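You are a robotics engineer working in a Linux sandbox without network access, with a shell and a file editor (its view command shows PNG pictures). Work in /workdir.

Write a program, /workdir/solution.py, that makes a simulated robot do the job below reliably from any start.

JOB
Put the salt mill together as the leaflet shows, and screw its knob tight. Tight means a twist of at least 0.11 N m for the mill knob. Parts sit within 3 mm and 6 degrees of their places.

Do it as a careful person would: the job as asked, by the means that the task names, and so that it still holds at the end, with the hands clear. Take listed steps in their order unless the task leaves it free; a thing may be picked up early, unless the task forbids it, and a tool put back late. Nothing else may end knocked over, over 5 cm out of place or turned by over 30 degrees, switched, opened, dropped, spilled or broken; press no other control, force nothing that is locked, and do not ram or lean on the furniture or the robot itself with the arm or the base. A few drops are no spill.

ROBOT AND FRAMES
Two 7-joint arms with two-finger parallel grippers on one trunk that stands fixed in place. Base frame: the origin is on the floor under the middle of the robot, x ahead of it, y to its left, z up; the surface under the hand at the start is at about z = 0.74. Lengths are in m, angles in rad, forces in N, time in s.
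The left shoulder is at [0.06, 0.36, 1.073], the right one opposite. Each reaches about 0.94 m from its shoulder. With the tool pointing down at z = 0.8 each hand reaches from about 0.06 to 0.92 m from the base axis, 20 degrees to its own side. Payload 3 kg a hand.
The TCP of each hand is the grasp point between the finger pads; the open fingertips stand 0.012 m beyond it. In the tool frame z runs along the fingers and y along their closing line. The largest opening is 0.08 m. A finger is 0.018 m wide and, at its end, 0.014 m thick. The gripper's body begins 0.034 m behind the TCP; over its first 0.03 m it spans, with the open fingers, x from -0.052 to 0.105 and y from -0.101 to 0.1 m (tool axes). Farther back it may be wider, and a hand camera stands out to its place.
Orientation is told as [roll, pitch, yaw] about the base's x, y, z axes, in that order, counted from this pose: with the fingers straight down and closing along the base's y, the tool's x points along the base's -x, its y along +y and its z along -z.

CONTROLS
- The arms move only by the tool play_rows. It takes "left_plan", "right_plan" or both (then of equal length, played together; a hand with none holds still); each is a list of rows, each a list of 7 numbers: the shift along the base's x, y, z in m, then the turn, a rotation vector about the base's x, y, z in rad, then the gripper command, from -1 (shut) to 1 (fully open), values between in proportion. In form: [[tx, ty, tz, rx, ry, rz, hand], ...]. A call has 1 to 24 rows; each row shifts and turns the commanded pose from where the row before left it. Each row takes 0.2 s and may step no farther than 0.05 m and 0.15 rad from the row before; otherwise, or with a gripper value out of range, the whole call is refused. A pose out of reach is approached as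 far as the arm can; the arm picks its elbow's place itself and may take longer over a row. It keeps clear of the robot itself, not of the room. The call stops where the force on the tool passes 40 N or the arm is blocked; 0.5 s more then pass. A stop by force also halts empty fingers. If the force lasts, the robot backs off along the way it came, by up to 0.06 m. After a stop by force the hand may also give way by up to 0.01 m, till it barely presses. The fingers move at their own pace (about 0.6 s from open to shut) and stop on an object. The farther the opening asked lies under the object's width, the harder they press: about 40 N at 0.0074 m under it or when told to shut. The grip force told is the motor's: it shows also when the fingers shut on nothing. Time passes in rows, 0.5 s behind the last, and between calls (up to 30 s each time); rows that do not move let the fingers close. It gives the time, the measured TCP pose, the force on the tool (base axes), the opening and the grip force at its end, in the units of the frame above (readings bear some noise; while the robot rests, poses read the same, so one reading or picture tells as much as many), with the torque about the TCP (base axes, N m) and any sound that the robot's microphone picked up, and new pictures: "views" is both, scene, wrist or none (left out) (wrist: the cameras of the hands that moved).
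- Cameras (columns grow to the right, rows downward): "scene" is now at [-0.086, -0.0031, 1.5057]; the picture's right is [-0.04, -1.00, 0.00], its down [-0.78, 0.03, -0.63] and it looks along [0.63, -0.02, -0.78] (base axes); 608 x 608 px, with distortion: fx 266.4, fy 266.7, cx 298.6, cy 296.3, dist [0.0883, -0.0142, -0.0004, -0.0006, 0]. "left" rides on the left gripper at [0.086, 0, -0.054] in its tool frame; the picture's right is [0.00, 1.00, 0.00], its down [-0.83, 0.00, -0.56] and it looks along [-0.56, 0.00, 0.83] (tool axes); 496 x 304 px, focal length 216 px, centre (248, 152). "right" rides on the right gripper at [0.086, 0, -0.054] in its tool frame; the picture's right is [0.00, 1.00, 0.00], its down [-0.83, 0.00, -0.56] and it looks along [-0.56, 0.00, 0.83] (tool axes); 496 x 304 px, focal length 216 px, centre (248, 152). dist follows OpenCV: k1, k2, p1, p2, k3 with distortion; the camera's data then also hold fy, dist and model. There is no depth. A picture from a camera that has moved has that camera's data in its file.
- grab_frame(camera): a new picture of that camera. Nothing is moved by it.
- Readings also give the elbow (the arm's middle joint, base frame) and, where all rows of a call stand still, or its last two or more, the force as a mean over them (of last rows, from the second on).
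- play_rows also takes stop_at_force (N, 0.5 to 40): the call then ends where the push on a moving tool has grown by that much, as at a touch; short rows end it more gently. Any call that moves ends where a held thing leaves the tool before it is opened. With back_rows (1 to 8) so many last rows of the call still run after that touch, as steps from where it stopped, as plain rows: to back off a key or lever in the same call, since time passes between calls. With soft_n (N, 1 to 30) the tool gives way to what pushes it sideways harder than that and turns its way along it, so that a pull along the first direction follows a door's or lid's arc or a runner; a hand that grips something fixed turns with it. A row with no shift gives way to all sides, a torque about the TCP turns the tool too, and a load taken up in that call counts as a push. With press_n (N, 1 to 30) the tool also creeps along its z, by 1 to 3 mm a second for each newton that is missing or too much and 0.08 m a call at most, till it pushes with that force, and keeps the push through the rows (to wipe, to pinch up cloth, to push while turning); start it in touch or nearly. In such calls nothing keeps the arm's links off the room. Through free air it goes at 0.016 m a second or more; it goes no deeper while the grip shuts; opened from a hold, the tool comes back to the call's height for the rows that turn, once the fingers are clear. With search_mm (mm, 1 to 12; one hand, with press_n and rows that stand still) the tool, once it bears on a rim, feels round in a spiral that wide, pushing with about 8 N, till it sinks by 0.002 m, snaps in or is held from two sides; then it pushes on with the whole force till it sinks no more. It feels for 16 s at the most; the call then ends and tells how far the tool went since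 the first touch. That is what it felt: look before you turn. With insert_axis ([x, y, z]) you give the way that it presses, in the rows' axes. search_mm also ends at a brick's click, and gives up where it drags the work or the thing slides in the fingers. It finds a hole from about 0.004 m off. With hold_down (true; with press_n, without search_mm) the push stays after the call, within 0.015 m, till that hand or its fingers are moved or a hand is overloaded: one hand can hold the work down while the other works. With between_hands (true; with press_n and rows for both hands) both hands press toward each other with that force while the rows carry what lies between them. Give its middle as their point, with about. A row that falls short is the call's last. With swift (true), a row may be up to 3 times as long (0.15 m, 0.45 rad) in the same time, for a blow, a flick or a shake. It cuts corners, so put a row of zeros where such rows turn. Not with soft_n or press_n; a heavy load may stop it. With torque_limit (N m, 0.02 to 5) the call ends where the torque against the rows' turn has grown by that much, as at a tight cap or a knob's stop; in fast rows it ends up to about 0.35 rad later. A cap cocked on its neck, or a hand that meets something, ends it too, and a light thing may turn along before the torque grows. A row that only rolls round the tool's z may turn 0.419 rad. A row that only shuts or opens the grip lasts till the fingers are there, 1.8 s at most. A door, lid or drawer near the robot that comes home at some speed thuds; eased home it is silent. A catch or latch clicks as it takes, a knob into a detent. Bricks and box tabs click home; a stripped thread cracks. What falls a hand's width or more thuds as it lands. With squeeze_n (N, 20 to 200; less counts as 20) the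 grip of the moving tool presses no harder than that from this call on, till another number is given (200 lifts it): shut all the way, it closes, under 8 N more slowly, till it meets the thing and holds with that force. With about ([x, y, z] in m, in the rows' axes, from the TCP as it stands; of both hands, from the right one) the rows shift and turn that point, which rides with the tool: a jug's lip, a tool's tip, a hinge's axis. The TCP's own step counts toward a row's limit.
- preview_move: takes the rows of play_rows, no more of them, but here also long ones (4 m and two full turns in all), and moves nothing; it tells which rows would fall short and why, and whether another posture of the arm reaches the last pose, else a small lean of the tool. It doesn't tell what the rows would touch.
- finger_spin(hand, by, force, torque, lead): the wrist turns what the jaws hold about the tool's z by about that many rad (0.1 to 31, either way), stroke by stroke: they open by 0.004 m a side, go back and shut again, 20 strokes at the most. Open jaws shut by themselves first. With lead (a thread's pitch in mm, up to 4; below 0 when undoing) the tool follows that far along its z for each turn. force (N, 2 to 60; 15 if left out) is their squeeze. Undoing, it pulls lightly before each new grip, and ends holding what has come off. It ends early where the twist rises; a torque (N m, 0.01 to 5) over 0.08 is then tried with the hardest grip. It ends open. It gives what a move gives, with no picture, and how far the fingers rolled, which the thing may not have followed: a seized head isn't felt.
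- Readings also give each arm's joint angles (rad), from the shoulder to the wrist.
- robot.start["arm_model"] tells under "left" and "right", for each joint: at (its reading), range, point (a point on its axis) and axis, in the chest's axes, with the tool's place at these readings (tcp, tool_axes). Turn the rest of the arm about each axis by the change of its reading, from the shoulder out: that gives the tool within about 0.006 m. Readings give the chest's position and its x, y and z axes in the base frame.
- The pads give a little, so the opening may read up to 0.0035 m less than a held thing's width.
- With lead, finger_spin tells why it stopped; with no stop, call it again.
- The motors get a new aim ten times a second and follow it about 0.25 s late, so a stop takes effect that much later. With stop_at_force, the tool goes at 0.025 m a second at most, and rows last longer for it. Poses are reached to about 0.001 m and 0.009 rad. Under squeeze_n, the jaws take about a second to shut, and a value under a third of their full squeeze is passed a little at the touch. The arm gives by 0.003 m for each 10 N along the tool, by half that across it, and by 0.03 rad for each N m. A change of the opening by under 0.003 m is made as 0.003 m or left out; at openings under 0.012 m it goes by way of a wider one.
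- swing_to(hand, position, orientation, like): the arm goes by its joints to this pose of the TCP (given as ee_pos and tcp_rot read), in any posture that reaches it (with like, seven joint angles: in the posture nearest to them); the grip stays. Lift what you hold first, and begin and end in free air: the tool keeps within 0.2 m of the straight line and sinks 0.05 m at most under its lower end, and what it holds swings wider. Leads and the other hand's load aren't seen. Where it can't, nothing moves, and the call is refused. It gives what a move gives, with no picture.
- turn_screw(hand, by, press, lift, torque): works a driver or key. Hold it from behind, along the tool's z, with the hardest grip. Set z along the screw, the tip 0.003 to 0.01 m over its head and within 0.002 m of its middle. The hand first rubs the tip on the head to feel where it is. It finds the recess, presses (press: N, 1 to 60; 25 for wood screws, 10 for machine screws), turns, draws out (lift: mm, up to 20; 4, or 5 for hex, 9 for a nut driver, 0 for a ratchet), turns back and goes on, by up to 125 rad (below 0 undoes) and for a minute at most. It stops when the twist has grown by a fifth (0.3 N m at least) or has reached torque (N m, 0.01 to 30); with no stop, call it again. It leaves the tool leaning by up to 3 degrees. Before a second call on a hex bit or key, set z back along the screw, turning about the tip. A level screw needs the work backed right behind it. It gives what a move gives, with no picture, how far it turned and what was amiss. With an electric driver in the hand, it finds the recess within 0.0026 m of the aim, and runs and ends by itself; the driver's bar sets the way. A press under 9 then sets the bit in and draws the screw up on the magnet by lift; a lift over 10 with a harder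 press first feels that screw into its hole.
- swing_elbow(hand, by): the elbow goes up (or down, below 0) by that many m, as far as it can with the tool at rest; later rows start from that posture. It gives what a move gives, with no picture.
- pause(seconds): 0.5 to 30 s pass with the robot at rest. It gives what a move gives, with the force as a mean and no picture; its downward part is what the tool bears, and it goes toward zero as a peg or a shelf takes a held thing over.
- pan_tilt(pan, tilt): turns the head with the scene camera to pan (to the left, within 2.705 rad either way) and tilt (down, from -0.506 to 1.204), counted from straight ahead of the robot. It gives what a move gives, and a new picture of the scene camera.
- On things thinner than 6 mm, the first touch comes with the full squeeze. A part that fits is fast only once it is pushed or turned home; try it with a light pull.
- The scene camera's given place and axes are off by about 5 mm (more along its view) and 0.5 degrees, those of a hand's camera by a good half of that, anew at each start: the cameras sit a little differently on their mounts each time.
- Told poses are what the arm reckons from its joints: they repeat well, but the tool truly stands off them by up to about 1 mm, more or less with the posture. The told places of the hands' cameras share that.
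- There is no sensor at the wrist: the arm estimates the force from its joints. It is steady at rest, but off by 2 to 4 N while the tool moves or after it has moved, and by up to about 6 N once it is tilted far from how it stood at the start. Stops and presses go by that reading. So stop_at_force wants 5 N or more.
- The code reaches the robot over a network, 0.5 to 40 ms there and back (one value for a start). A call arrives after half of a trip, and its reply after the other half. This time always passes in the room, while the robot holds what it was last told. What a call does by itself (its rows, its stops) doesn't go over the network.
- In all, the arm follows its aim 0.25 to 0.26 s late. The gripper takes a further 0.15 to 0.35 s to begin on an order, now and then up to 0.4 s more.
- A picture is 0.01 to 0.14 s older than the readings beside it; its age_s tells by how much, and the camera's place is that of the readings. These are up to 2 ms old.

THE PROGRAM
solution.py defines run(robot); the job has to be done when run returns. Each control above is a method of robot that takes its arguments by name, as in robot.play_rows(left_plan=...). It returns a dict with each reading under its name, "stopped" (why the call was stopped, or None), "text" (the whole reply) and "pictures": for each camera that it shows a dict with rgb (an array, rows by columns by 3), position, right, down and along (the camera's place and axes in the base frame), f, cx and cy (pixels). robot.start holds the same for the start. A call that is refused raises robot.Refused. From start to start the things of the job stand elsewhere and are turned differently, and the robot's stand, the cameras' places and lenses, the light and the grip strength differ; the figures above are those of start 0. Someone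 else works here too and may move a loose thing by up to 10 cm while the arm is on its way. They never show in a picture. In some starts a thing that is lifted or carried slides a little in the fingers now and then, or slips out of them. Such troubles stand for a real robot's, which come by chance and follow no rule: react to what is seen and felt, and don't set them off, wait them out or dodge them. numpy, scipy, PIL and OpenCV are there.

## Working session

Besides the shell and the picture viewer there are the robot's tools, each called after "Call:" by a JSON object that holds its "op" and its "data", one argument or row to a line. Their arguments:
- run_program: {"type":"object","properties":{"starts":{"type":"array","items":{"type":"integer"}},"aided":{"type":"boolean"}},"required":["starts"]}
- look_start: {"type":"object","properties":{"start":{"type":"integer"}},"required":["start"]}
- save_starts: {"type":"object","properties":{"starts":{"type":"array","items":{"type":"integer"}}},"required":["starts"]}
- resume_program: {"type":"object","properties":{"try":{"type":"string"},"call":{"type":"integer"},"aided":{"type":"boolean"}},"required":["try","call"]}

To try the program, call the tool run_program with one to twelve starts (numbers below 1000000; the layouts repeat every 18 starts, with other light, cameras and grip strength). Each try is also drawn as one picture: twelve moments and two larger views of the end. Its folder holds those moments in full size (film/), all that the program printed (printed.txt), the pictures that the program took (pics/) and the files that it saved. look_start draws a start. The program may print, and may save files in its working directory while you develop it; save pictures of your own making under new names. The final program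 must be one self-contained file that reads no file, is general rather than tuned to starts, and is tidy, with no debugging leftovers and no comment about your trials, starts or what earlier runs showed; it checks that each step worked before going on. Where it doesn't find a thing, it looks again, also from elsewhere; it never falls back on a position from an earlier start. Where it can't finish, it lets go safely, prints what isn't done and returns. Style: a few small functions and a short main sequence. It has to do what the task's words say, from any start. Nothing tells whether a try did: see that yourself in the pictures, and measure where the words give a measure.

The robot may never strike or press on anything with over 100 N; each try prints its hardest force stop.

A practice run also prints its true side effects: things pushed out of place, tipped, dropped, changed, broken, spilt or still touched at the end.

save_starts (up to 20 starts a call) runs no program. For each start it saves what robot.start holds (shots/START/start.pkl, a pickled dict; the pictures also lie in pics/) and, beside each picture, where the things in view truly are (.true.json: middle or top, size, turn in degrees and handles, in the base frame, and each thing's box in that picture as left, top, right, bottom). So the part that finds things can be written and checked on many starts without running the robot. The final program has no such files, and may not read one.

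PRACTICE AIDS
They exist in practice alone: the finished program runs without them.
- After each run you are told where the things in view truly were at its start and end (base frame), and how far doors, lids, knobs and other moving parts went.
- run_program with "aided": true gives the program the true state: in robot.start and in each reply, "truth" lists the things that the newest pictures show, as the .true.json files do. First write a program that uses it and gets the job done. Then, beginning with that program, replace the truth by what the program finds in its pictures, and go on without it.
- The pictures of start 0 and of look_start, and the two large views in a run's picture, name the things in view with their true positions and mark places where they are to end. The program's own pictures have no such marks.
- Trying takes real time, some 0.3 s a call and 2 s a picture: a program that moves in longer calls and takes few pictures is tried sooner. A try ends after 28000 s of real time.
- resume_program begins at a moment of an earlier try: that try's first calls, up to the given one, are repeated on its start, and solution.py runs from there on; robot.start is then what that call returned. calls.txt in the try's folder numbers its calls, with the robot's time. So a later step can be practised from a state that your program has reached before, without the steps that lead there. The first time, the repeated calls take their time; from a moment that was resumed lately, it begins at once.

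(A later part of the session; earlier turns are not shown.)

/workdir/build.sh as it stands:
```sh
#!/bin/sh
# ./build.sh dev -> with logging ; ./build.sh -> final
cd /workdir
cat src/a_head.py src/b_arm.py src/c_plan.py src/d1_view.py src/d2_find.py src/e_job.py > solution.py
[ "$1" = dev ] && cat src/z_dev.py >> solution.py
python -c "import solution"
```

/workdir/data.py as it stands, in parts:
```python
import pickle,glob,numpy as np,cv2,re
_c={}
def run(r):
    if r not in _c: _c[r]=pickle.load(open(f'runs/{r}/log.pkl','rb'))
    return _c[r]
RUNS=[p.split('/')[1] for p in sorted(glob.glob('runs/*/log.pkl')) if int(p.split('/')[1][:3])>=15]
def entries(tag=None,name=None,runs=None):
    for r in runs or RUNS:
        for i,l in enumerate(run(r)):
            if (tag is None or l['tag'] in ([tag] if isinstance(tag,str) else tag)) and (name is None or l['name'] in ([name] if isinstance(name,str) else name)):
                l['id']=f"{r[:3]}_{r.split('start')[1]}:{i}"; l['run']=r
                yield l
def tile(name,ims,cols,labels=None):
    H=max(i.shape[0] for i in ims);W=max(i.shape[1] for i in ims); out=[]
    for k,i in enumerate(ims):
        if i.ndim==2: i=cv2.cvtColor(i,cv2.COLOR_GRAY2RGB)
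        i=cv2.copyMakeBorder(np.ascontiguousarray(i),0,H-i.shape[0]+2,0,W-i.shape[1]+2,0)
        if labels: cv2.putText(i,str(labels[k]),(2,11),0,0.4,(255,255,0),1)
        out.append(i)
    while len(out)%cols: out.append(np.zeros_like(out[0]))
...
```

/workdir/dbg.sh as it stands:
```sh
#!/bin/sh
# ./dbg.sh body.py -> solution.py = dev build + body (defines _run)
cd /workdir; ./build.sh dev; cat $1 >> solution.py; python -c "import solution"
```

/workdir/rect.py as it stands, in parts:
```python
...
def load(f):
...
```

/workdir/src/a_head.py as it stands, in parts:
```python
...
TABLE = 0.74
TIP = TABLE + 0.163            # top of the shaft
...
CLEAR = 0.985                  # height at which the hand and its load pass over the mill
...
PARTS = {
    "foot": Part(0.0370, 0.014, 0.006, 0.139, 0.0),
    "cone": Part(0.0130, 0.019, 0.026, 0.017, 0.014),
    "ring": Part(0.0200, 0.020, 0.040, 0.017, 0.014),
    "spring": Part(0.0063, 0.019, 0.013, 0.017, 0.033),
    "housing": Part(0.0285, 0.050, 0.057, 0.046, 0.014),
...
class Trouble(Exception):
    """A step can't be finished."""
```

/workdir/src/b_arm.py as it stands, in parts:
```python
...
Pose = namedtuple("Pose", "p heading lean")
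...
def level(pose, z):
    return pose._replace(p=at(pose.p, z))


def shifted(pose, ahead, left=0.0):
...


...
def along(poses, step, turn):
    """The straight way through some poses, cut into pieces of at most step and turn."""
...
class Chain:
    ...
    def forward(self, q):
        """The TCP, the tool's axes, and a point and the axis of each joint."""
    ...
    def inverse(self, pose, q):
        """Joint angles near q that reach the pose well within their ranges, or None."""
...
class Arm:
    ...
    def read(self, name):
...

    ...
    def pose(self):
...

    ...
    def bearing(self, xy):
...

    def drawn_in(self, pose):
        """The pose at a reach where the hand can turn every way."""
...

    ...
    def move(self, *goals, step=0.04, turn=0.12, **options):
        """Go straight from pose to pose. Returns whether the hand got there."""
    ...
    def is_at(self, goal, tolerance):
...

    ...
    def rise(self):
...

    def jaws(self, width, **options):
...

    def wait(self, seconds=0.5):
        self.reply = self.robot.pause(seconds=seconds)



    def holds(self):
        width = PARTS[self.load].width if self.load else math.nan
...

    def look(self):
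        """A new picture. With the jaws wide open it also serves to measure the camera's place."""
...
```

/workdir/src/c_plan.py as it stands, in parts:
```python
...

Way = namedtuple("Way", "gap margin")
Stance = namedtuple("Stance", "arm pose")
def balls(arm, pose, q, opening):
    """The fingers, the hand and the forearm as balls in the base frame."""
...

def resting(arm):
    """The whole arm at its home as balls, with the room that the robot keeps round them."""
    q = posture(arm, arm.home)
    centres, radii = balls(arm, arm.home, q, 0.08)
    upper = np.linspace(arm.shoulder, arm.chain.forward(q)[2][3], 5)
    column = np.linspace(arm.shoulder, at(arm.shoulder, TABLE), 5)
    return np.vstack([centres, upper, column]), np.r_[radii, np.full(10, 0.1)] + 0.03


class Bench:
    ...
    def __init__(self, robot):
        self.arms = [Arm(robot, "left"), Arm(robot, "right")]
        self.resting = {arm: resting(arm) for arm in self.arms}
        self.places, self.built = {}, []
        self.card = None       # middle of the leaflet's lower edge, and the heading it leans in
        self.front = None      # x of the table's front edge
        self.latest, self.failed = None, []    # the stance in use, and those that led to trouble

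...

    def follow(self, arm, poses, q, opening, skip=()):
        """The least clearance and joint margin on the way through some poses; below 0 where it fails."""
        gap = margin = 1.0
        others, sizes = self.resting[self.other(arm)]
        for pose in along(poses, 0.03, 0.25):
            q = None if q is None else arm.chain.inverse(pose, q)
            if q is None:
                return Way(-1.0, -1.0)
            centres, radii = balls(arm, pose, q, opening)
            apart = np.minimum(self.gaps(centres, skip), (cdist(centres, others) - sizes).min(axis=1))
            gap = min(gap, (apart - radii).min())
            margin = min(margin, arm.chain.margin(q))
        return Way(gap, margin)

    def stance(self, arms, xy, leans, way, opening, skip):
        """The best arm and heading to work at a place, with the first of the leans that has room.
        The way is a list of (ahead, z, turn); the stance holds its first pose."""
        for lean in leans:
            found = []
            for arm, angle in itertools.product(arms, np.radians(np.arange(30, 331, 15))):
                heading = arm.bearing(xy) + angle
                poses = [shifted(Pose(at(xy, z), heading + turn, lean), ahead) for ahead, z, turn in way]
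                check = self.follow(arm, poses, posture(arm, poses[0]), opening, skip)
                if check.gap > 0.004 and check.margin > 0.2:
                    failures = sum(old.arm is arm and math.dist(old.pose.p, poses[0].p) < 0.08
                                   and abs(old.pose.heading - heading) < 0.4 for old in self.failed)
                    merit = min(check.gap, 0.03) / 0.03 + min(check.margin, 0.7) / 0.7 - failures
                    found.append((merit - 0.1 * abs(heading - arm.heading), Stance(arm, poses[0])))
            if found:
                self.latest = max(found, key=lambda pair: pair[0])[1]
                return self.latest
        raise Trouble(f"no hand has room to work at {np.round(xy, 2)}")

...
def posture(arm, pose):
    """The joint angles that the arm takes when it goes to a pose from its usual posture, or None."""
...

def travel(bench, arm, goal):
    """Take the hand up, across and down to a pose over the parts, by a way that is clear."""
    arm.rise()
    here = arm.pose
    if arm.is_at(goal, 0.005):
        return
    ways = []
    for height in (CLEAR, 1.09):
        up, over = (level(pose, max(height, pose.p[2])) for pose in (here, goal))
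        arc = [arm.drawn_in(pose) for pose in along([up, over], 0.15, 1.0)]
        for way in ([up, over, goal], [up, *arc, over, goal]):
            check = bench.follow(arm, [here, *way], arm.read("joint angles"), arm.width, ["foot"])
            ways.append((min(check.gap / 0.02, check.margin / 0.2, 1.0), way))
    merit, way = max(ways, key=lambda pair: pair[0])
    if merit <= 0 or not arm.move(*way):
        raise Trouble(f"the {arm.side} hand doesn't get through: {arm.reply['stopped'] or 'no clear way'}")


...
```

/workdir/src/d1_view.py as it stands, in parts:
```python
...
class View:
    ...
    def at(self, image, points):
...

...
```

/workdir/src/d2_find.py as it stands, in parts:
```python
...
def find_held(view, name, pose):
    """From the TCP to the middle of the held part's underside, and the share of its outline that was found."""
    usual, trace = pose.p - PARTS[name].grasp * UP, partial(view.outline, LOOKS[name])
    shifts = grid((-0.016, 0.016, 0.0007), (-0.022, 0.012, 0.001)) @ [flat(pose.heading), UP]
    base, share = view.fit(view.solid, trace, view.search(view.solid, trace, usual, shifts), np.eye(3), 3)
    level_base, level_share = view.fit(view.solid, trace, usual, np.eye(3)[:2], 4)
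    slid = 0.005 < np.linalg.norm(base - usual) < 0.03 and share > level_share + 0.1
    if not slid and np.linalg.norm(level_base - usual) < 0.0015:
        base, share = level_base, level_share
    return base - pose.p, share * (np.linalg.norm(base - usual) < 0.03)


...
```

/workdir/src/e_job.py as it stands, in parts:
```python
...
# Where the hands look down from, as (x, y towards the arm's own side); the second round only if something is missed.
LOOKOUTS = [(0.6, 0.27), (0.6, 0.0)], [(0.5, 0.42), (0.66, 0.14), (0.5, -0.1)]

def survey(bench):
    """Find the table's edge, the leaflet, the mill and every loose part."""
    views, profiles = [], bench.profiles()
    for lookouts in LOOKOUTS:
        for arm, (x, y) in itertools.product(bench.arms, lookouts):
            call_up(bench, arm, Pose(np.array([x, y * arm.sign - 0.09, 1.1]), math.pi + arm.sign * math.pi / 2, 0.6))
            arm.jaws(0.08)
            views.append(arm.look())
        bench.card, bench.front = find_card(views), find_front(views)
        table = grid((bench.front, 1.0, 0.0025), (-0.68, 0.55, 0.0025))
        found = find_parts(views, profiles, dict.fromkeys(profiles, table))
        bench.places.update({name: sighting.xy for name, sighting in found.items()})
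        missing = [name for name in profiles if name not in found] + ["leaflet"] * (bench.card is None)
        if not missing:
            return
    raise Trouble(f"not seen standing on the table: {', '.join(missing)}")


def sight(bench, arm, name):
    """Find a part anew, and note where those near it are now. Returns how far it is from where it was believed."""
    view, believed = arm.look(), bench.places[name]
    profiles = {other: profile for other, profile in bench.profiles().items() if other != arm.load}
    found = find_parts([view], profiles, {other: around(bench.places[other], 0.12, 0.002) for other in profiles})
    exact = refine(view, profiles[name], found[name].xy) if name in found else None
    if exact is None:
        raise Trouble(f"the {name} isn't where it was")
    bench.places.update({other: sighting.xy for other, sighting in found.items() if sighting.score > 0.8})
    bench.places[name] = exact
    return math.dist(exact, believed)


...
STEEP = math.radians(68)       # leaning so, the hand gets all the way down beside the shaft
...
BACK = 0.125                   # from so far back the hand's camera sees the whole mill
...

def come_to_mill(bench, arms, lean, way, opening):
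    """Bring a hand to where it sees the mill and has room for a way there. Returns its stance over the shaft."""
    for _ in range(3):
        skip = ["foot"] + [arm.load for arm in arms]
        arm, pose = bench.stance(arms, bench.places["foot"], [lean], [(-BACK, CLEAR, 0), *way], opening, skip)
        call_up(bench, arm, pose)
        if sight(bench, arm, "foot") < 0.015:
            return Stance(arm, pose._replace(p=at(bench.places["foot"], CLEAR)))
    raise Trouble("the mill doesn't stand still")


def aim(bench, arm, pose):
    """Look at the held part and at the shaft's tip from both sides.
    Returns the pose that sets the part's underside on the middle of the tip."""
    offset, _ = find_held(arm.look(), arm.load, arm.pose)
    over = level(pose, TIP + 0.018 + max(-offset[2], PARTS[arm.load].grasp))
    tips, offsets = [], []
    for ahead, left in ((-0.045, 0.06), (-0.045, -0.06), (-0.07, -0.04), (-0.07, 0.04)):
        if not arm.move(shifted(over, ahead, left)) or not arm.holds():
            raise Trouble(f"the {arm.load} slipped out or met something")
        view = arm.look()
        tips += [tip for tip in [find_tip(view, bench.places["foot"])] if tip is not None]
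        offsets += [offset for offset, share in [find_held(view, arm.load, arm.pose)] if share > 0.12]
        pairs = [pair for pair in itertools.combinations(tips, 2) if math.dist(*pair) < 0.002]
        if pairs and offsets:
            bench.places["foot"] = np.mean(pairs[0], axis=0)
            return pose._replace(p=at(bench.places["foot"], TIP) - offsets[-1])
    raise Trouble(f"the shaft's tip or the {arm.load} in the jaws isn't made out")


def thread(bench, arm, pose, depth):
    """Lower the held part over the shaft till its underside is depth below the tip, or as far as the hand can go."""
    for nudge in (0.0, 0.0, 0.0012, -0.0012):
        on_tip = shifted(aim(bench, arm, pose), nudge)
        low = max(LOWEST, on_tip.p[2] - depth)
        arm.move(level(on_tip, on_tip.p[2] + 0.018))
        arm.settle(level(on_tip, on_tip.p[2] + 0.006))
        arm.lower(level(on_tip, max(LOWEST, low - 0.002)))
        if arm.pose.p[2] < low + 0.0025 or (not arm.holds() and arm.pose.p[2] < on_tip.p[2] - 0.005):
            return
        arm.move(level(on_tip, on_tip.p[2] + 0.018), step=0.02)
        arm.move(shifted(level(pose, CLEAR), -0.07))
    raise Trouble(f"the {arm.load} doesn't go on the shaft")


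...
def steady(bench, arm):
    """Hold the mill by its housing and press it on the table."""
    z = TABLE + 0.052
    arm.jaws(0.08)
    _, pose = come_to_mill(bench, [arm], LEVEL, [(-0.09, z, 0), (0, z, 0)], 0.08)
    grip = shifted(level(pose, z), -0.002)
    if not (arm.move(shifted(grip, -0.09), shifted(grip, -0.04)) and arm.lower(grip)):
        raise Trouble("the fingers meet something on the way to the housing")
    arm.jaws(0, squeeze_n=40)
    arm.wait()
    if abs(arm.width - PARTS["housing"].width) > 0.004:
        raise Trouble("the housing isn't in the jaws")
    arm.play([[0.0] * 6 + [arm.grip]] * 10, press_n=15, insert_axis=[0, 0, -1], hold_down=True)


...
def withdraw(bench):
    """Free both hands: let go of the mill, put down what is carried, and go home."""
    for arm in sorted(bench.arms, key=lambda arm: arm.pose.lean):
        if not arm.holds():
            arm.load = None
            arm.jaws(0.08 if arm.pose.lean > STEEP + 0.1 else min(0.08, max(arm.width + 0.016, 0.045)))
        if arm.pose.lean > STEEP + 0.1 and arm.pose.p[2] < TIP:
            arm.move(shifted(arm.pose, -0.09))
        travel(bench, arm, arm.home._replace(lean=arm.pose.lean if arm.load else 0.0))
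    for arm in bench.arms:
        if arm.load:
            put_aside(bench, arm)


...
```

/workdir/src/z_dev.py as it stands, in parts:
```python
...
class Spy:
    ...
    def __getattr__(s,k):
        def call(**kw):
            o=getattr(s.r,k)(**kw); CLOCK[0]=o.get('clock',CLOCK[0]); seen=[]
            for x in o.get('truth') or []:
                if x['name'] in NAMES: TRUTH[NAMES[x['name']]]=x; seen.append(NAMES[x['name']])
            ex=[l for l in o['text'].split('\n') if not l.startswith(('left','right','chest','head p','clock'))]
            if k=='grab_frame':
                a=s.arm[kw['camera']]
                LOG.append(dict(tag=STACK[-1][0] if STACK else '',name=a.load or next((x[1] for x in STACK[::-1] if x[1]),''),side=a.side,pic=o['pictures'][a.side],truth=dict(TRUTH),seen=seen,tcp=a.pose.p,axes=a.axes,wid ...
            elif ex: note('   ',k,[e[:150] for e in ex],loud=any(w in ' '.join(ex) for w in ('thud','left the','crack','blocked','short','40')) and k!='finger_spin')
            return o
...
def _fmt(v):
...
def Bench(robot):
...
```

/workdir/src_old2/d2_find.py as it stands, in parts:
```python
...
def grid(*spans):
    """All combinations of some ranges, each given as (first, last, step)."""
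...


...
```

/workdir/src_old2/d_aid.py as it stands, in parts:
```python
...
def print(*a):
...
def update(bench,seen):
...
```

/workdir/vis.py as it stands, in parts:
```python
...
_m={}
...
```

```bash
cd /workdir && cat > t_k.py <<'E'
from vis import *
import pickle,types
st=pickle.load(open('shots/13/start.pkl','rb')); rb=types.SimpleNamespace(start=st)
b=Bench(rb); L,R=b.arms; b.built=list(PARTS)[1:-1]
LEVEL=math.radians(82)
for x in (0.36,0.42,0.48,0.54,0.6):
  for y in (-0.12,0,0.12):
    xy=np.array([x,y]); b.places={'foot':xy}
    # R screws, L holds
    try: _,kp=b.stance([R],xy,[0.0],[(0,CLEAR,0),(0,TIP,-1),(0,TIP,1)],0.04,['foot'])
    except Trouble: print(x,y,'no knob stance'); continue
    kp=level(kp,TIP); q=posture(R,kp)
    C=np.vstack([balls(R,kp._replace(heading=kp.heading+t),q,0.035)[0][6:] for t in np.arange(0,6.28,0.5)]+[np.linspace(R.shoulder,R.chain.forward(q)[2][3],5)]); Rr=np.r_[np.tile(balls(R,kp,q,0.035)[1][6:],13),np.full(5,0.08)]
    out=[]
    for a in range(210,361,15):
        h=L.bearing(xy)+math.radians(a)
        poses=[shifted(Pose(at(xy,z),h,LEVEL),ah) for ah,z in ((-0.125,CLEAR),(-0.09,0.8),(0,0.8))]
        w=b.follow(L,poses,posture(L,poses[0]),0.08,['foot'])
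        if w.margin<0.1: continue
        c,r=balls(L,poses[-1],posture(L,poses[-1]),0.056) if posture(L,poses[-1]) is not None else (None,None)
        if c is None: continue
        out.append(f"{a}(h{math.degrees(h):.0f}) m{w.margin:.2f} g{1e3*(cdist(c[41:],C)-r[41:,None]-Rr).min():.0f}")
    print(x,y,' | '.join(out))
E
python t_k.py
```

```text
0.36 -0.12 255(h197) m0.52 g19 | 270(h212) m0.73 g33 | 285(h227) m0.88 g35 | 300(h242) m0.74 g36 | 315(h257) m0.48 g34 | 330(h272) m0.27 g33 | 345(h287) m0.15 g32
0.36 0 225(h175) m0.38 g-34 | 240(h190) m0.62 g-9 | 255(h205) m0.77 g9 | 270(h220) m0.90 g20 | 285(h235) m0.78 g24 | 300(h250) m0.50 g31 | 315(h265) m0.24 g33
0.36 0.12 225(h186) m0.72 g-38 | 240(h201) m0.82 g-14 | 255(h216) m0.89 g4 | 270(h231) m0.75 g11 | 285(h246) m0.59 g20 | 300(h261) m0.34 g21
0.42 -0.12 255(h202) m0.37 g24 | 270(h217) m0.65 g35 | 285(h232) m0.83 g39 | 300(h247) m0.84 g38 | 315(h262) m0.57 g34 | 330(h277) m0.37 g33 | 345(h292) m0.16 g32
0.42 0 240(h195) m0.48 g-7 | 255(h210) m0.69 g12 | 270(h225) m0.84 g25 | 285(h240) m0.88 g27 | 300(h255) m0.60 g33 | 315(h270) m0.34 g34 | 330(h285) m0.12 g32
0.42 0.12 225(h191) m0.58 g-42 | 240(h206) m0.71 g-12 | 255(h221) m0.84 g6 | 270(h236) m0.88 g19 | 285(h251) m0.69 g21 | 300(h266) m0.43 g26 | 315(h281) m0.17 g31
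0.48 -0.12 270(h221) m0.55 g39 | 285(h236) m0.76 g43 | 300(h251) m0.88 g40 | 315(h266) m0.68 g36 | 330(h281) m0.48 g32 | 345(h296) m0.16 g33
0.48 0 255(h214) m0.57 g19 | 270(h229) m0.76 g25 | 285(h244) m0.90 g34 | 300(h259) m0.71 g37 | 315(h274) m0.45 g33 | 330(h289) m0.24 g32 | 345(h304) m0.11 g33
0.48 0.12 240(h210) m0.58 g-8 | 255(h225) m0.74 g11 | 270(h240) m0.88 g18 | 285(h255) m0.82 g26 | 300(h270) m0.54 g31 | 315(h285) m0.28 g32
0.54 -0.12 270(h225) m0.38 g49 | 285(h240) m0.67 g50 | 300(h255) m0.80 g42 | 315(h270) m0.80 g37 | 330(h285) m0.52 g35 | 345(h300) m0.16 g32
0.54 0 255(h218) m0.37 g24 | 270(h233) m0.65 g33 | 285(h248) m0.83 g39 | 300(h263) m0.84 g38 | 315(h278) m0.57 g34 | 330(h293) m0.37 g33 | 345(h308) m0.16 g32
0.54 0.12 240(h213) m0.31 g-8 | 255(h228) m0.61 g15 | 270(h243) m0.79 g24 | 285(h258) m0.93 g32 | 300(h273) m0.67 g34 | 315(h288) m0.41 g33 | 330(h303) m0.19 g33
0.6 -0.12 285(h243) m0.55 g53 | 300(h258) m0.71 g46 | 315(h273) m0.80 g40 | 330(h288) m0.53 g34 | 345(h303) m0.17 g33
0.6 0 270(h236) m0.51 g42 | 285(h251) m0.74 g44 | 300(h266) m0.86 g40 | 315(h281) m0.71 g36 | 330(h296) m0.51 g33 | 345(h311) m0.16 g32
0.6 0.12 255(h231) m0.42 g22 | 270(h246) m0.68 g33 | 285(h261) m0.84 g36 | 300(h276) m0.81 g37 | 315(h291) m0.55 g34 | 330(h306) m0.34 g32 | 345(h321) m0.17 g33
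```

```bash
cd /workdir && cat > t_k2.py <<'E'
from vis import *
import pickle,types
st=pickle.load(open('shots/13/start.pkl','rb')); rb=types.SimpleNamespace(start=st)
b=Bench(rb); L,R=b.arms; b.built=list(PARTS)[1:-1]
xy=np.array([0.3617,0.1181]); b.places={'foot':xy}; L.heading=L.home.heading
_,goal=b.stance([L],xy,[0.0],[(0,CLEAR,0),(0,TIP,-1),(0,TIP,1)],0.04,['foot']); print(goal,math.degrees(goal.heading),posture(L,goal))
q0=np.array([0.03,-0.733,-0.679,2.517,-0.452,1.265,0.333]); here=L.home; arm=L
print(L.chain.low,L.chain.high)
for height in (CLEAR, 1.09):
    up, over = (level(pose, max(height, pose.p[2])) for pose in (here, goal))
    arc = [arm.drawn_in(pose) for pose in along([up, over], 0.15, 1.0)]
    for way in ([up, over, goal], [up, *arc, over, goal]):
        print(b.follow(arm, [here, *way], q0, 0.024, ["foot"]))
        q=q0
        for p in along([here,*way],0.1,0.25):
            q=arm.chain.inverse(p,q)
            if q is None: print('  none',p.p.round(2)); break
            print('  ',p.p.round(2),q.round(2))
E
python t_k2.py | head -50; grep -n "travel\|TROUBLE\|steady\|pick knob" runs/019_start13/notes.txt | tail -4 | cut -c1-200
```

```text
Pose(p=array([0.3617, 0.1181, 0.985 ]), heading=np.float64(3.25156308943152), lean=0.0) 186.30084184494515 [ 0.66230316 -0.36600261  0.01362305  2.69932415  0.00663817  0.80815805
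  0.7805107 ]
[-2.86234 -1.72788 -2.86234  0.10472 -2.86234 -0.57596 -3.64774] [2.86234 1.72788 2.86234 3.03687 2.86234 3.12414 2.07694]
Way(gap=np.float64(0.35144520873877305), margin=np.float64(0.1542210281730072))
   [0.33 0.62 1.1 ] [-0.05 -0.7  -0.62  2.52 -0.41  1.24  0.29]
   [0.33 0.62 1.1 ] [-0.08 -0.68 -0.59  2.53 -0.38  1.23  0.27]
   [0.34 0.54 1.08] [-0.13 -0.78 -0.39  2.69 -0.29  1.2   0.29]
   [0.34 0.45 1.06] [-0.09 -0.85 -0.22  2.81 -0.18  1.17  0.34]
   [0.35 0.37 1.04] [ 0.03 -0.85 -0.07  2.87 -0.06  1.12  0.42]
   [0.35 0.29 1.02] [ 0.19 -0.76  0.06  2.88  0.05  1.03  0.52]
   [0.36 0.2  1.  ] [ 0.34 -0.59  0.16  2.82  0.11  0.91  0.61]
   [0.36 0.12 0.98] [ 0.47 -0.37  0.21  2.7   0.11  0.81  0.7 ]
   [0.36 0.12 0.98] [ 0.49 -0.37  0.2   2.7   0.1   0.81  0.71]
Way(gap=np.float64(0.34903991140614077), margin=np.float64(0.33756258965718455))
   [0.33 0.62 1.1 ] [-0.05 -0.7  -0.62  2.52 -0.41  1.24  0.29]
   [0.33 0.62 1.1 ] [-0.08 -0.68 -0.59  2.53 -0.38  1.23  0.27]
   [0.39 0.68 1.1 ] [-0.1  -0.34 -0.61  2.29 -0.21  1.14  0.11]
   [0.46 0.74 1.1 ] [-0.21 -0.02 -0.55  2.01 -0.01  1.15 -0.06]
   [0.51 0.67 1.09] [-0.27 -0.03 -0.34  2.06 -0.01  1.11  0.02]
   [0.55 0.6  1.07] [-0.27  0.01 -0.19  2.06  0.    1.07  0.1 ]
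   [0.57 0.53 1.06] [-0.23 -0.01 -0.08  2.11 -0.    1.04  0.19]
   [0.59 0.45 1.05] [-0.17 -0.01  0.    2.13 -0.    1.02  0.28]
   [0.61 0.38 1.04] [-0.09  0.04  0.06  2.1  -0.    1.    0.37]
   [0.6  0.3  1.03] [ 0.01  0.02  0.09  2.15 -0.    0.97  0.46]
   [0.58 0.23 1.02] [ 0.12  0.03  0.12  2.16 -0.    0.95  0.55]
   [0.57 0.16 1.01] [ 0.23  0.07  0.14  2.14 -0.01  0.93  0.64]
   [0.53 0.09 1.  ] [ 0.37  0.07  0.16  2.18 -0.02  0.89  0.72]
   [0.49 0.02 0.98] [ 0.5   0.11  0.18  2.17 -0.03  0.87  0.8 ]
   [0.43 0.07 0.98] [ 0.54 -0.12  0.13  2.45  0.02  0.81  0.77]
   [0.36 0.12 0.98] [ 0.58 -0.37  0.1   2.7   0.05  0.81  0.75]
   [0.36 0.12 0.98] [ 0.59 -0.37  0.09  2.7   0.05  0.81  0.75]
Way(gap=np.float64(0.3514106464420609), margin=np.float64(0.279109980721306))
   [0.33 0.62 1.1 ] [-0.05 -0.7  -0.62  2.52 -0.41  1.24  0.29]
   [0.33 0.62 1.1 ] [-0.08 -0.68 -0.59  2.53 -0.38  1.23  0.27]
   [0.34 0.54 1.1 ] [-0.13 -0.79 -0.38  2.65 -0.28  1.25  0.29]
   [0.34 0.45 1.1 ] [-0.08 -0.87 -0.2   2.73 -0.16  1.27  0.34]
   [0.35 0.37 1.1 ] [ 0.02 -0.89 -0.05  2.76 -0.04  1.27  0.41]
   [0.35 0.29 1.09] [ 0.16 -0.83  0.08  2.73  0.06  1.24  0.5 ]
   [0.36 0.2  1.09] [ 0.29 -0.7   0.18  2.65  0.12  1.19  0.59]
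   [0.36 0.12 1.09] [ 0.41 -0.53  0.24  2.53  0.13  1.13  0.67]
   [0.36 0.12 1.04] [ 0.46 -0.46  0.21  2.62  0.11  0.98  0.7 ]
   [0.36 0.12 0.98] [ 0.51 -0.37  0.17  2.7   0.09  0.81  0.72]
Way(gap=np.float64(0.3507503897297632), margin=np.float64(0.3375491881363555))
   [0.33 0.62 1.1 ] [-0.05 -0.7  -0.62  2.52 -0.41  1.24  0.29]
   [0.33 0.62 1.1 ] [-0.08 -0.68 -0.59  2.53 -0.38  1.23  0.27]
   [0.39 0.68 1.1 ] [-0.1  -0.34 -0.61  2.29 -0.21  1.14  0.11]
   [0.46 0.74 1.1 ] [-0.21 -0.02 -0.55  2.01 -0.01  1.15 -0.06]
   [0.51 0.67 1.1 ] [-0.26 -0.04 -0.34  2.04 -0.01  1.14  0.03]
   [0.55 0.6  1.1 ] [-0.27 -0.01 -0.19  2.01 -0.    1.14  0.1 ]
   [0.57 0.53 1.1 ] [-0.23 -0.04 -0.08  2.05 -0.    1.13  0.19]
167:701s     [76] steady  -> None right ([0.3628 0.116  0.7894] h102 l83) w0.0559 | [0.361, 0.12] z0.74 t0 y109.0
168:707s [76] TROUBLE in [('screw_knob', ''), ('set_knob', '')] Trouble("the left hand doesn't get through: no clear way")
219:783s     [82] pick knob -> left ([ 0.5186 -0.0299  0.9855] h214 l0) w0.0237  | [0.52, -0.029] z0.97 t0 y57.0
231:803s     [83] steady  -> None right ([0.3627 0.1172 0.7873] h102 l82) w0.0559 | [0.361, 0.12] z0.74 t0 y109.0
```

```bash
cd /workdir && python - <<'E'
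p='src/z_dev.py'; s=open(p).read()
s=s.replace("if not l.startswith(('left','right','chest','head p','clock'))]","if 'out of reach' in l or not l.startswith(('left','right','chest','head p','clock','stops so'))]")
s=s.replace("[e[:150] for e in ex],loud=any(w in ' '.join(ex) for w in ('thud','left the','crack','blocked','short','40'))","[e[:190] for e in ex],loud=any(w in ' '.join(ex) for w in ('thud','left the','crack','blocked','short','limit'))")
open(p,'w').write(s)
E
cat > body.py <<'E'
def _run(robot):
    b=Bench(robot); L,R=b.arms; L.grip=-1; L.heading=3.8
    b.built=list(PARTS)[1:-1]; xy=np.array([0.3625,0.1183]); b.places={'foot':xy}
    print(_fmt(L),L.read('joint angles'),_fmt(R),R.read('joint angles'))
    _,goal=b.stance([L],xy,[0.0],[(0,CLEAR,0),(0,TIP,-1),(0,TIP,1)],0.04,['foot']); print(_fmt(goal))
    try: travel(b,L,goal)
    except Trouble as e: print(e)
    print(_fmt(L),L.read('joint angles'))
E
./dbg.sh body.py
```

```text
(no output)
```

Call:
{"op": "resume_program", "data": {
  "try": "019_start13",
  "call": 401
}}

```text
start 13: the program ran to its end; ended at 502 s after 2 calls; force stops 0; side effects: mill housing is still touched; mill knob is still touched; picture: runs/024_start13/film.png
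truly, at the start (base frame, m): mill foot middle [0.596, -0.119, 0.821], turned 99.0 degrees; grinding cone middle [0.747, 0.062, 0.749], turned 10.0 degrees; grinding ring middle [0.449, -0.004, 0.75], turned 86.0 degrees; mill spring middle [0.511, 0.125, 0.749], turned 161.0 degrees; mill housing middle [0.621, -0.377, 0.765], turned 133.0 degrees; clear barrel middle [0.722, -0.139, 0.77], turned 114.0 degrees; barrel plate middle [0.634, 0.063, 0.747], turned -153.0 degrees; mill head middle [0.823, 0.199, 0.753], turned 147.0 degrees; mill knob middle [0.534, -0.251, 0.749], turned 26.0 degrees
truly, at the end (base frame, m): mill foot middle [0.361, 0.119, 0.821], turned 109.0 degrees; grinding cone middle [0.361, 0.12, 0.763], turned -68.0 degrees; grinding ring middle [0.361, 0.119, 0.764], turned 82.0 degrees; mill spring middle [0.361, 0.119, 0.782], turned 165.0 degrees; mill housing middle [0.361, 0.12, 0.779], turned 133.0 degrees; clear barrel middle [0.361, 0.12, 0.827], turned 139.0 degrees; barrel plate middle [0.362, 0.12, 0.858], turned 166.0 degrees; mill head middle [0.361, 0.12, 0.879], turned 46.0 degrees; mill knob middle [0.521, 0.07, 0.99], turned 31.0 degrees
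left ([0.3309 0.6188 1.1005] h220 l0) w0.0237 [-0.044 -0.696 -0.618  2.52  -0.401  1.248  0.295] right ([0.3638 0.1177 0.7856] h133 l82) w0.0562 [0.422 0.88  0.248 1.897 1.288 1.335 0.419]
([0.3625 0.1183 0.985 ] h186 l0)
502s     play_rows ['left hand out of reach, approached as far as the arm can: row 3 (row 3: the arm would meet the other arm; short by 0.03 m and 0.035 rad)']
the left hand doesn't get through: no clear way
left ([0.5214 0.0701 0.996 ] h190 l0) w0.0237 [ 0.721  0.08  -0.162  2.176  0.017  0.887  0.721]
end 0 pictures {}
```

```bash
cd /workdir && python - <<'E'
def sub(p,*pairs):
    s=open(p).read()
    for a,b in pairs:
        assert s.count(a)==1,(p,a,s.count(a)); s=s.replace(a,b)
    open(p,'w').write(s)
sub('src/c_plan.py',
('''def resting(arm):
    """The whole arm at its home as balls, with the room that the robot keeps round them."""
    q = posture(arm, arm.home)
    centres, radii = balls(arm, arm.home, q, 0.08)
    upper = np.linspace(arm.shoulder, arm.chain.forward(q)[2][3], 5)
    column = np.linspace(arm.shoulder, at(arm.shoulder, TABLE), 5)
    return np.vstack([centres, upper, column]), np.r_[radii, np.full(10, 0.1)] + 0.03
''','''def whole_arm(arm, pose, q):
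    """The arm from its stand to its fingers as balls."""
    centres, radii = balls(arm, pose, q, 0.08)
    upper = np.linspace(arm.shoulder, arm.chain.forward(q)[2][3], 5)
    column = np.linspace(arm.shoulder, at(arm.shoulder, TABLE), 5)
    return np.vstack([centres, upper, column]), np.r_[radii, np.full(10, 0.13)]
'''),
('''        self.resting = {arm: resting(arm) for arm in self.arms}
''','''        self.resting = {arm: whole_arm(arm, arm.home, posture(arm, arm.home)) for arm in self.arms}
'''),
('''    def follow(self, arm, poses, q, opening, skip=()):
        """The least clearance and joint margin on the way through some poses; below 0 where it fails."""
        gap = margin = 1.0
        others, sizes = self.resting[self.other(arm)]
''','''    def follow(self, arm, poses, q, opening, skip, other=None):
        """The least clearance and joint margin on the way through some poses; below 0 where it fails.
        The other arm is taken to be at its home unless its balls are given."""
        gap = margin = 1.0
        others, sizes = other or self.resting[self.other(arm)]
'''),
('''    def stance(self, arms, xy, leans, way, opening, skip):''','''    def stance(self, arms, xy, leans, way, opening, skip, angles=ANY_SIDE):'''),
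('''itertools.product(arms, np.radians(np.arange(30, 331, 15))):
                heading = arm.bearing(xy) + angle
''','''itertools.product(arms, angles):
                heading = arm.bearing(xy) + math.pi + arm.sign * math.radians(angle)
'''),
('''Way = namedtuple''','''# Degrees by which a hand may be turned to its own side, counted from the heading that faces its shoulder.
ANY_SIDE = range(-150, 151, 15)
OWN_SIDE = (105, 120)          # so its forearm leaves room for the other hand over it

Way = namedtuple'''),
('''    here = arm.pose
    if arm.is_at(goal, 0.005):
        return
    ways = []
''','''    here, other = arm.pose, bench.other(arm)
    if arm.is_at(goal, 0.005):
        return
    follow = partial(bench.follow, arm, q=arm.read("joint angles"), opening=arm.width, skip=["foot", arm.load],
                     other=whole_arm(other, other.pose, other.read("joint angles")))
    least, ways = min(0.0, follow([here]).gap - 0.002), []
'''),
('''            check = bench.follow(arm, [here, *way], arm.read("joint angles"), arm.width, ["foot"])
            ways.append((min(check.gap / 0.02, check.margin / 0.2, 1.0), way))
    merit, way = max(ways, key=lambda pair: pair[0])
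    if merit <= 0 or not arm.move(*way):
        raise Trouble(f"the {arm.side} hand doesn't get through: {arm.reply['stopped'] or 'no clear way'}")
''','''            check = follow([here, *way])
            ways.append((min((check.gap - least) / 0.04, check.margin / 0.2, 1.0), way))
    merit, way = max(ways, key=lambda pair: pair[0])
    if merit <= 0:
        raise Trouble(f"the {arm.side} hand has no clear way")
    if not arm.move(*way):
        raise Trouble(f"the {arm.side} hand is stopped on its way")
'''),
('''    travel(bench, arm, goal)


''','''    travel(bench, arm, goal)
'''))
sub('src/b_arm.py',('''pause(seconds=seconds)



''','''pause(seconds=seconds)

'''))
sub('src/d2_find.py',
('''    shifts = grid((-0.016, 0.016''','''    if name == "knob":         # it mirrors what is behind it; its height is felt instead
        return usual - pose.p, 1.0
    shifts = grid((-0.016, 0.016'''))
sub('src/e_job.py',
('''    if exact is None:
        raise Trouble(f"the {name} isn't where it was")
    bench.places.update({other: sighting.xy for other, sighting in found.items() if sighting.score > 0.8})
    bench.places[name] = exact
    return math.dist(exact, believed)''','''    clear = {other: sighting.xy for other, sighting in found.items() if sighting.score > 0.8}
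    if exact is None and name not in clear:
        raise Trouble(f"the {name} isn't where it was")
    bench.places.update(clear | ({} if exact is None else {name: exact}))
    return math.dist(bench.places[name], believed)'''),
('''def come_to_mill(bench, arms, lean, way, opening):''','''def come_to_mill(bench, arms, lean, way, opening, angles=ANY_SIDE):'''),
('''        skip = ["foot"] + [arm.load for arm in arms]
        arm, pose = bench.stance(arms, bench.places["foot"], [lean], [(-BACK, CLEAR, 0), *way], opening, skip)''',
'''        skip = ["foot"] + [arm.load for arm in bench.arms]
        arm, pose = bench.stance(arms, bench.places["foot"], [lean], [(-BACK, CLEAR, 0), *way], opening, skip, angles)'''),
('''def aim(bench, arm, pose):
''','''def lookouts(name, pose):
    """Poses from which a hand sees the shaft's tip past the part that it holds."""
    if name == "knob":
        return [Pose(at(pose.p, TIP + 0.05), pose.heading + turn, 0.0) for turn in (0.7, -0.7, -0.2, 0.3)]
    over = level(pose, TIP + 0.018 + PARTS[name].grasp)
    return [shifted(over, *shift) for shift in ((-0.045, 0.06), (-0.045, -0.06), (-0.07, -0.04), (-0.07, 0.04))]


def aim(bench, arm, pose):
'''),
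('''    offset, _ = find_held(arm.look(), arm.load, arm.pose)
    over = level(pose, TIP + 0.018 + max(-offset[2], PARTS[arm.load].grasp))
    tips, offsets = [], []
    for ahead, left in ((-0.045, 0.06), (-0.045, -0.06), (-0.07, -0.04), (-0.07, 0.04)):
        if not arm.move(shifted(over, ahead, left)) or not arm.holds():
''','''    tips, offsets = [], []
    for lookout in lookouts(arm.load, pose):
        if not arm.move(lookout) or not arm.holds():
'''),
("if share > 0.12]","if share > 0.25]"),
('''        arm.move(level(on_tip, on_tip.p[2] + 0.018), step=0.02)
        arm.move(shifted(level(pose, CLEAR), -0.07))
''','''        arm.move(level(on_tip, on_tip.p[2] + 0.018), step=0.02)
'''),
('''    z = TABLE + 0.052
''','''    z = TABLE + 0.06
'''),
('''[(-0.09, z, 0), (0, z, 0)], 0.08)''','''[(-0.09, z, 0), (0, z, 0)], 0.08, OWN_SIDE)'''),
('''    for arm in sorted(bench.arms, key=lambda arm: arm.pose.lean):
        if not arm.holds():
            arm.load = None
            arm.jaws(0.08 if arm.pose.lean > STEEP + 0.1 else min(0.08, max(arm.width + 0.016, 0.045)))
        if arm.pose.lean > STEEP + 0.1 and arm.pose.p[2] < TIP:
            arm.move(shifted(arm.pose, -0.09))
        travel(''','''    arms = sorted(bench.arms, key=lambda arm: arm.pose.lean)
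    for arm in arms:
        if arm.pose.lean > STEEP + 0.1 and arm.pose.p[2] < TIP:
            arm.move(level(arm.pose, arm.pose.p[2] + 0.005))
            arm.jaws(0.08)
            arm.move(shifted(arm.pose, -0.09))
        elif not arm.holds():
            arm.load = None
            arm.jaws(max(arm.width + 0.016, 0.045))
        arm.rise()
    for arm in arms:
        travel('''),
('''    for lookouts in LOOKOUTS:
        for arm, (x, y) in itertools.product(bench.arms, lookouts):''','''    for spots in SURVEY:
        for arm, (x, y) in itertools.product(bench.arms, spots):'''),
('LOOKOUTS = [','SURVEY = ['))
E
grep -n "def read" -A3 src/b_arm.py
```

```text
100:    def read(self, name):
101-        return np.array(self.reply[f"{self.side}_{name}"])
102-
103-    @property
```

```bash
cd /workdir && ./build.sh dev
```

```text
(no output)
```

Call:
{"op": "run_program", "data": {
  "starts": [13,8,14,15,16,17],
  "aided": true
}}

```text
start 13: the program ran to its end; ended at 666 s after 413 calls; force stops 0; side effects: none; picture: runs/025_start13/film.png
truly, at the start (base frame, m): mill foot middle [0.596, -0.119, 0.821], turned 99.0 degrees; grinding cone middle [0.747, 0.062, 0.749], turned 10.0 degrees; grinding ring middle [0.449, -0.004, 0.75], turned 86.0 degrees; mill spring middle [0.511, 0.125, 0.749], turned 161.0 degrees; mill housing middle [0.621, -0.377, 0.765], turned 133.0 degrees; clear barrel middle [0.722, -0.139, 0.77], turned 114.0 degrees; barrel plate middle [0.634, 0.063, 0.747], turned -153.0 degrees; mill head middle [0.823, 0.199, 0.753], turned 147.0 degrees; mill knob middle [0.534, -0.251, 0.749], turned 26.0 degrees
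truly, at the end (base frame, m): mill foot middle [0.362, 0.121, 0.821], turned 81.0 degrees; grinding cone middle [0.362, 0.121, 0.763], turned 83.0 degrees; grinding ring middle [0.362, 0.12, 0.764], turned 33.0 degrees; mill housing middle [0.362, 0.121, 0.779], turned 134.0 degrees; clear barrel middle [0.363, 0.121, 0.827], turned 139.0 degrees; barrel plate middle [0.363, 0.12, 0.858], turned 165.0 degrees; mill head middle [0.362, 0.12, 0.879], turned 45.0 degrees; mill knob middle [0.362, 0.121, 0.901], turned -35.0 degrees
94s [9] SLID? cone ([-0.0003  0.0021 -0.0155], 0.6528)
96s [10] SLID? cone ([-0.0004  0.0022 -0.0141], 0.6742)
126s cone off square 3.0 z 0.754
133s [13] TROUBLE in [('put_on', 'ring'), ('pick', 'ring'), ('approach', 'ring'), ('sight', 'ring')] Trouble("the ring isn't where it was")
666s [58] TROUBLE in [('withdraw', '')] Trouble('the left hand has no clear way')
The hands aren't home, as the left hand has no clear way.
end 59 pictures {'cone': 0.754, 'spring': 0.773}

start 8: the program ran to its end; ended at 774 s after 465 calls; force stops 0; side effects: none; picture: runs/025_start8/film.png
truly, at the start (base frame, m): mill foot middle [0.551, -0.178, 0.821], turned -143.0 degrees; grinding cone middle [0.662, -0.039, 0.749], turned -16.0 degrees; grinding ring middle [0.691, -0.103, 0.75], turned -37.0 degrees; mill spring middle [0.668, 0.188, 0.749], turned 59.0 degrees; mill housing middle [0.702, -0.421, 0.765], turned -5.0 degrees; clear barrel middle [0.59, 0.071, 0.77], turned 167.0 degrees; barrel plate middle [0.709, -0.222, 0.747], turned 106.0 degrees; mill head middle [0.523, -0.042, 0.753], turned 50.0 degrees; mill knob middle [0.573, -0.327, 0.749], turned -16.0 degrees
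truly, at the end (base frame, m): mill foot middle [0.399, 0.061, 0.821], turned -136.0 degrees; grinding cone middle [0.4, 0.061, 0.763], turned -43.0 degrees; grinding ring middle [0.399, 0.062, 0.764], turned -51.0 degrees; mill housing middle [0.4, 0.06, 0.779], turned 44.0 degrees; clear barrel middle [0.4, 0.06, 0.827], turned 165.0 degrees; barrel plate middle [0.399, 0.06, 0.858], turned 100.0 degrees; mill head middle [0.4, 0.06, 0.879], turned 58.0 degrees; mill knob middle [0.399, 0.061, 0.901], turned 14.0 degrees
138s cone off square 3.0 z 0.754
208s     play_rows ['stopped in row 5 (left hand): the held thing left the tool; the commanded pose is now the measured one']
208s [19] TROUBLE in [('put_on', 'spring'), ('pick', 'spring')] Trouble("the spring isn't in the jaws")
306s [31] TROUBLE in [('put_on', 'housing'), ('pick', 'housing'), ('approach', 'housing'), ('sight', 'housing')] Trouble("the housing isn't where it was")
508s [57] SLID? head ([-0.002  -0.0011 -0.0161], 0.6502)
510s [58] SLID? head ([-0.0023 -0.001  -0.0165], 0.6509)
end 67 pictures {'cone': 0.754, 'spring': 0.773}

start 14: the program ran to its end; ended at 636 s after 492 calls; force stops 0; side effects: none; picture: runs/025_start14/film.png
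truly, at the start (base frame, m): mill foot middle [0.544, 0.117, 0.821], turned 177.0 degrees; grinding cone middle [0.716, -0.152, 0.749], turned 130.0 degrees; grinding ring middle [0.709, -0.438, 0.75], turned -85.0 degrees; mill spring middle [0.624, -0.096, 0.749], turned 41.0 degrees; mill housing middle [0.718, -0.289, 0.765], turned 176.0 degrees; clear barrel middle [0.603, -0.223, 0.77], turned 8.0 degrees; barrel plate middle [0.688, -0.075, 0.747], turned 60.0 degrees; mill head middle [0.709, 0.177, 0.753], turned -17.0 degrees; mill knob middle [0.508, -0.281, 0.749], turned -126.0 degrees
truly, at the end (base frame, m): mill foot middle [0.545, 0.117, 0.821], turned 177.0 degrees; mill housing middle [0.545, 0.116, 0.779], turned -177.0 degrees; clear barrel middle [0.545, 0.117, 0.827], turned 5.0 degrees; barrel plate middle [0.545, 0.117, 0.858], turned 57.0 degrees; mill head middle [0.546, 0.116, 0.879], turned -12.0 degrees; mill knob middle [0.545, 0.117, 0.907], turned -170.0 degrees; salt mill leaflet middle [0.926, -0.146, 0.873], turned -92.0 degrees
108s cone off square 3.0 z 0.754
118s [11] TROUBLE in [('put_on', 'ring'), ('pick', 'ring'), ('approach', 'ring'), ('sight', 'ring')] Trouble("the ring isn't where it was")
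569s     play_rows ['stopped in row 1 (left hand): the held thing left the tool; the commanded pose is now the measured one']
571s [68] TROUBLE in [('screw_knob', ''), ('set_knob', ''), ('thread', '')] Trouble("the knob doesn't go on the shaft")
630s [74] TROUBLE in [('survey', '')] Trouble('the left hand has no clear way')
632s [74] TROUBLE in [('withdraw', '')] Trouble('the left hand has no clear way')
633s [74] TROUBLE in [('withdraw', '')] Trouble('the left hand has no clear way')
635s [74] TROUBLE in [('withdraw', '')] Trouble('the left hand has no clear way')
Stopped, as the left hand has no clear way. Not done: screw the knob tight.
636s [74] TROUBLE in [('withdraw', '')] Trouble('the left hand has no clear way')
The hands aren't home, as the left hand has no clear way.
end 75 pictures {'cone': 0.754, 'spring': 0.773}

start 15: the program ran to its end; ended at 725 s after 430 calls; force stops 0; side effects: none; picture: runs/025_start15/film.png
truly, at the start (base frame, m): mill foot middle [0.774, 0.163, 0.821], turned 106.0 degrees; grinding cone middle [0.834, -0.017, 0.749], turned -106.0 degrees; grinding ring middle [0.819, -0.413, 0.75], turned 5.0 degrees; mill spring middle [0.758, -0.142, 0.749], turned 59.0 degrees; mill housing middle [0.708, -0.367, 0.765], turned 5.0 degrees; clear barrel middle [0.6, -0.166, 0.77], turned 45.0 degrees; barrel plate middle [0.697, -0.123, 0.747], turned 165.0 degrees; mill head middle [0.825, -0.136, 0.753], turned 85.0 degrees; mill knob middle [0.675, -0.212, 0.749], turned 14.0 degrees
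truly, at the end (base frame, m): mill foot middle [0.46, 0.001, 0.821], turned 108.0 degrees; grinding cone middle [0.46, 0.001, 0.763], turned -71.0 degrees; mill housing middle [0.46, 0.001, 0.779], turned 5.0 degrees; clear barrel middle [0.46, 0.002, 0.827], turned 54.0 degrees; barrel plate middle [0.46, 0.001, 0.858], turned 173.0 degrees; mill head middle [0.461, 0.001, 0.879], turned 83.0 degrees; mill knob middle [0.46, 0.001, 0.901], turned -148.0 degrees
149s cone off square 3.0 z 0.754
end 55 pictures {'cone': 0.754, 'spring': 0.773}

start 16: the program ran to its end; ended at 483 s after 341 calls; force stops 0; side effects: none; picture: runs/025_start16/film.png
truly, at the start (base frame, m): mill foot middle [0.572, 0.18, 0.821], turned 56.0 degrees; grinding cone middle [0.707, -0.201, 0.749], turned -178.0 degrees; grinding ring middle [0.616, -0.254, 0.75], turned -61.0 degrees; mill spring middle [0.765, -0.147, 0.749], turned -35.0 degrees; mill housing middle [0.809, -0.235, 0.765], turned 71.0 degrees; clear barrel middle [0.54, -0.117, 0.77], turned 156.0 degrees; barrel plate middle [0.737, 0.043, 0.747], turned 24.0 degrees; mill head middle [0.636, -0.152, 0.753], turned 86.0 degrees; mill knob middle [0.7, -0.399, 0.749], turned -167.0 degrees
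truly, at the end (base frame, m): mill foot middle [0.462, 0.03, 0.821], turned 60.0 degrees; grinding cone middle [0.462, 0.03, 0.763], turned -117.0 degrees; grinding ring middle [0.462, 0.029, 0.764], turned -65.0 degrees; mill spring middle [0.462, 0.031, 0.782], turned -34.0 degrees; mill housing middle [0.854, -0.297, 0.769], turned 43.0 degrees; clear barrel middle [0.54, -0.117, 0.77], turned 156.0 degrees; barrel plate middle [0.737, 0.043, 0.747], turned 24.0 degrees; mill head middle [0.636, -0.152, 0.753], turned 86.0 degrees; mill knob middle [0.7, -0.399, 0.749], turned -167.0 degrees; salt mill leaflet middle [0.977, -0.078, 0.873], turned -89.0 degrees
151s cone off square 3.0 z 0.754
281s     play_rows ['stopped in row 4 (right hand): the held thing left the tool; the commanded pose is now the measured one']
281s [25] TROUBLE in [('put_on', 'housing'), ('pick', 'housing')] Trouble("the housing isn't in the jaws")
355s [35] TROUBLE in [('survey', '')] Trouble('not seen standing on the table: housing')
429s [45] TROUBLE in [('survey', '')] Trouble('not seen standing on the table: housing')
480s [51] TROUBLE in [('survey', '')] Trouble('the left hand has no clear way')
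482s [51] TROUBLE in [('withdraw', '')] Trouble('the left hand has no clear way')
Stopped, as the left hand has no clear way. Not done: put on the housing; see that the housing sits; put on the barrel; see that the barrel sits; put on the plate; see that the plate sits; put on the head; see that the head sits; screw the knob tight.
483s [51] TROUBLE in [('withdraw', '')] Trouble('the left hand has no clear way')
The hands aren't home, as the left hand has no clear way.
end 52 pictures {'cone': 0.754, 'spring': 0.773}

start 17: the program ran to its end; ended at 711 s after 421 calls; force stops 1, the hardest at 40 N; side effects: none; picture: runs/025_start17/film.png
truly, at the start (base frame, m): mill foot middle [0.765, -0.317, 0.821], turned -87.0 degrees; grinding cone middle [0.685, 0.069, 0.749], turned 146.0 degrees; grinding ring middle [0.54, -0.353, 0.75], turned -78.0 degrees; mill spring middle [0.668, -0.267, 0.749], turned -52.0 degrees; mill housing middle [0.657, -0.348, 0.765], turned -140.0 degrees; clear barrel middle [0.566, -0.049, 0.77], turned 96.0 degrees; barrel plate middle [0.53, -0.17, 0.747], turned -47.0 degrees; mill head middle [0.557, 0.168, 0.753], turned 8.0 degrees; mill knob middle [0.613, -0.201, 0.749], turned 75.0 degrees; salt mill leaflet middle [0.889, -0.026, 0.873], turned -80.0 degrees
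truly, at the end (base frame, m): mill foot middle [0.422, -0.001, 0.821], turned -61.0 degrees; grinding cone middle [0.422, -0.002, 0.763], turned 120.0 degrees; grinding ring middle [0.422, -0.001, 0.764], turned -74.0 degrees; mill housing middle [0.423, -0.001, 0.779], turned -117.0 degrees; clear barrel middle [0.422, -0.001, 0.827], turned 94.0 degrees; barrel plate middle [0.422, -0.002, 0.858], turned -44.0 degrees; mill head middle [0.423, -0.002, 0.879], turned 6.0 degrees; mill knob middle [0.422, -0.001, 0.901], turned -37.0 degrees
118s     play_rows ['stopped in row 6 (right hand): the held thing left the tool; the commanded pose is now the measured one']
121s     play_rows ['stopped in row 1 (right hand): the force on the tool passed its limit at 40 N (the readings are from after the stop); the commanded pose is now the measured one']
124s cone off square 0.0 z 0.754
236s     play_rows ['stopped in row 4 (right hand): the held thing left the tool; the commanded pose is now the measured one']
236s [25] TROUBLE in [('put_on', 'housing'), ('pick', 'housing')] Trouble("the housing isn't in the jaws")
end 61 pictures {'cone': 0.754, 'spring': 0.773}
```

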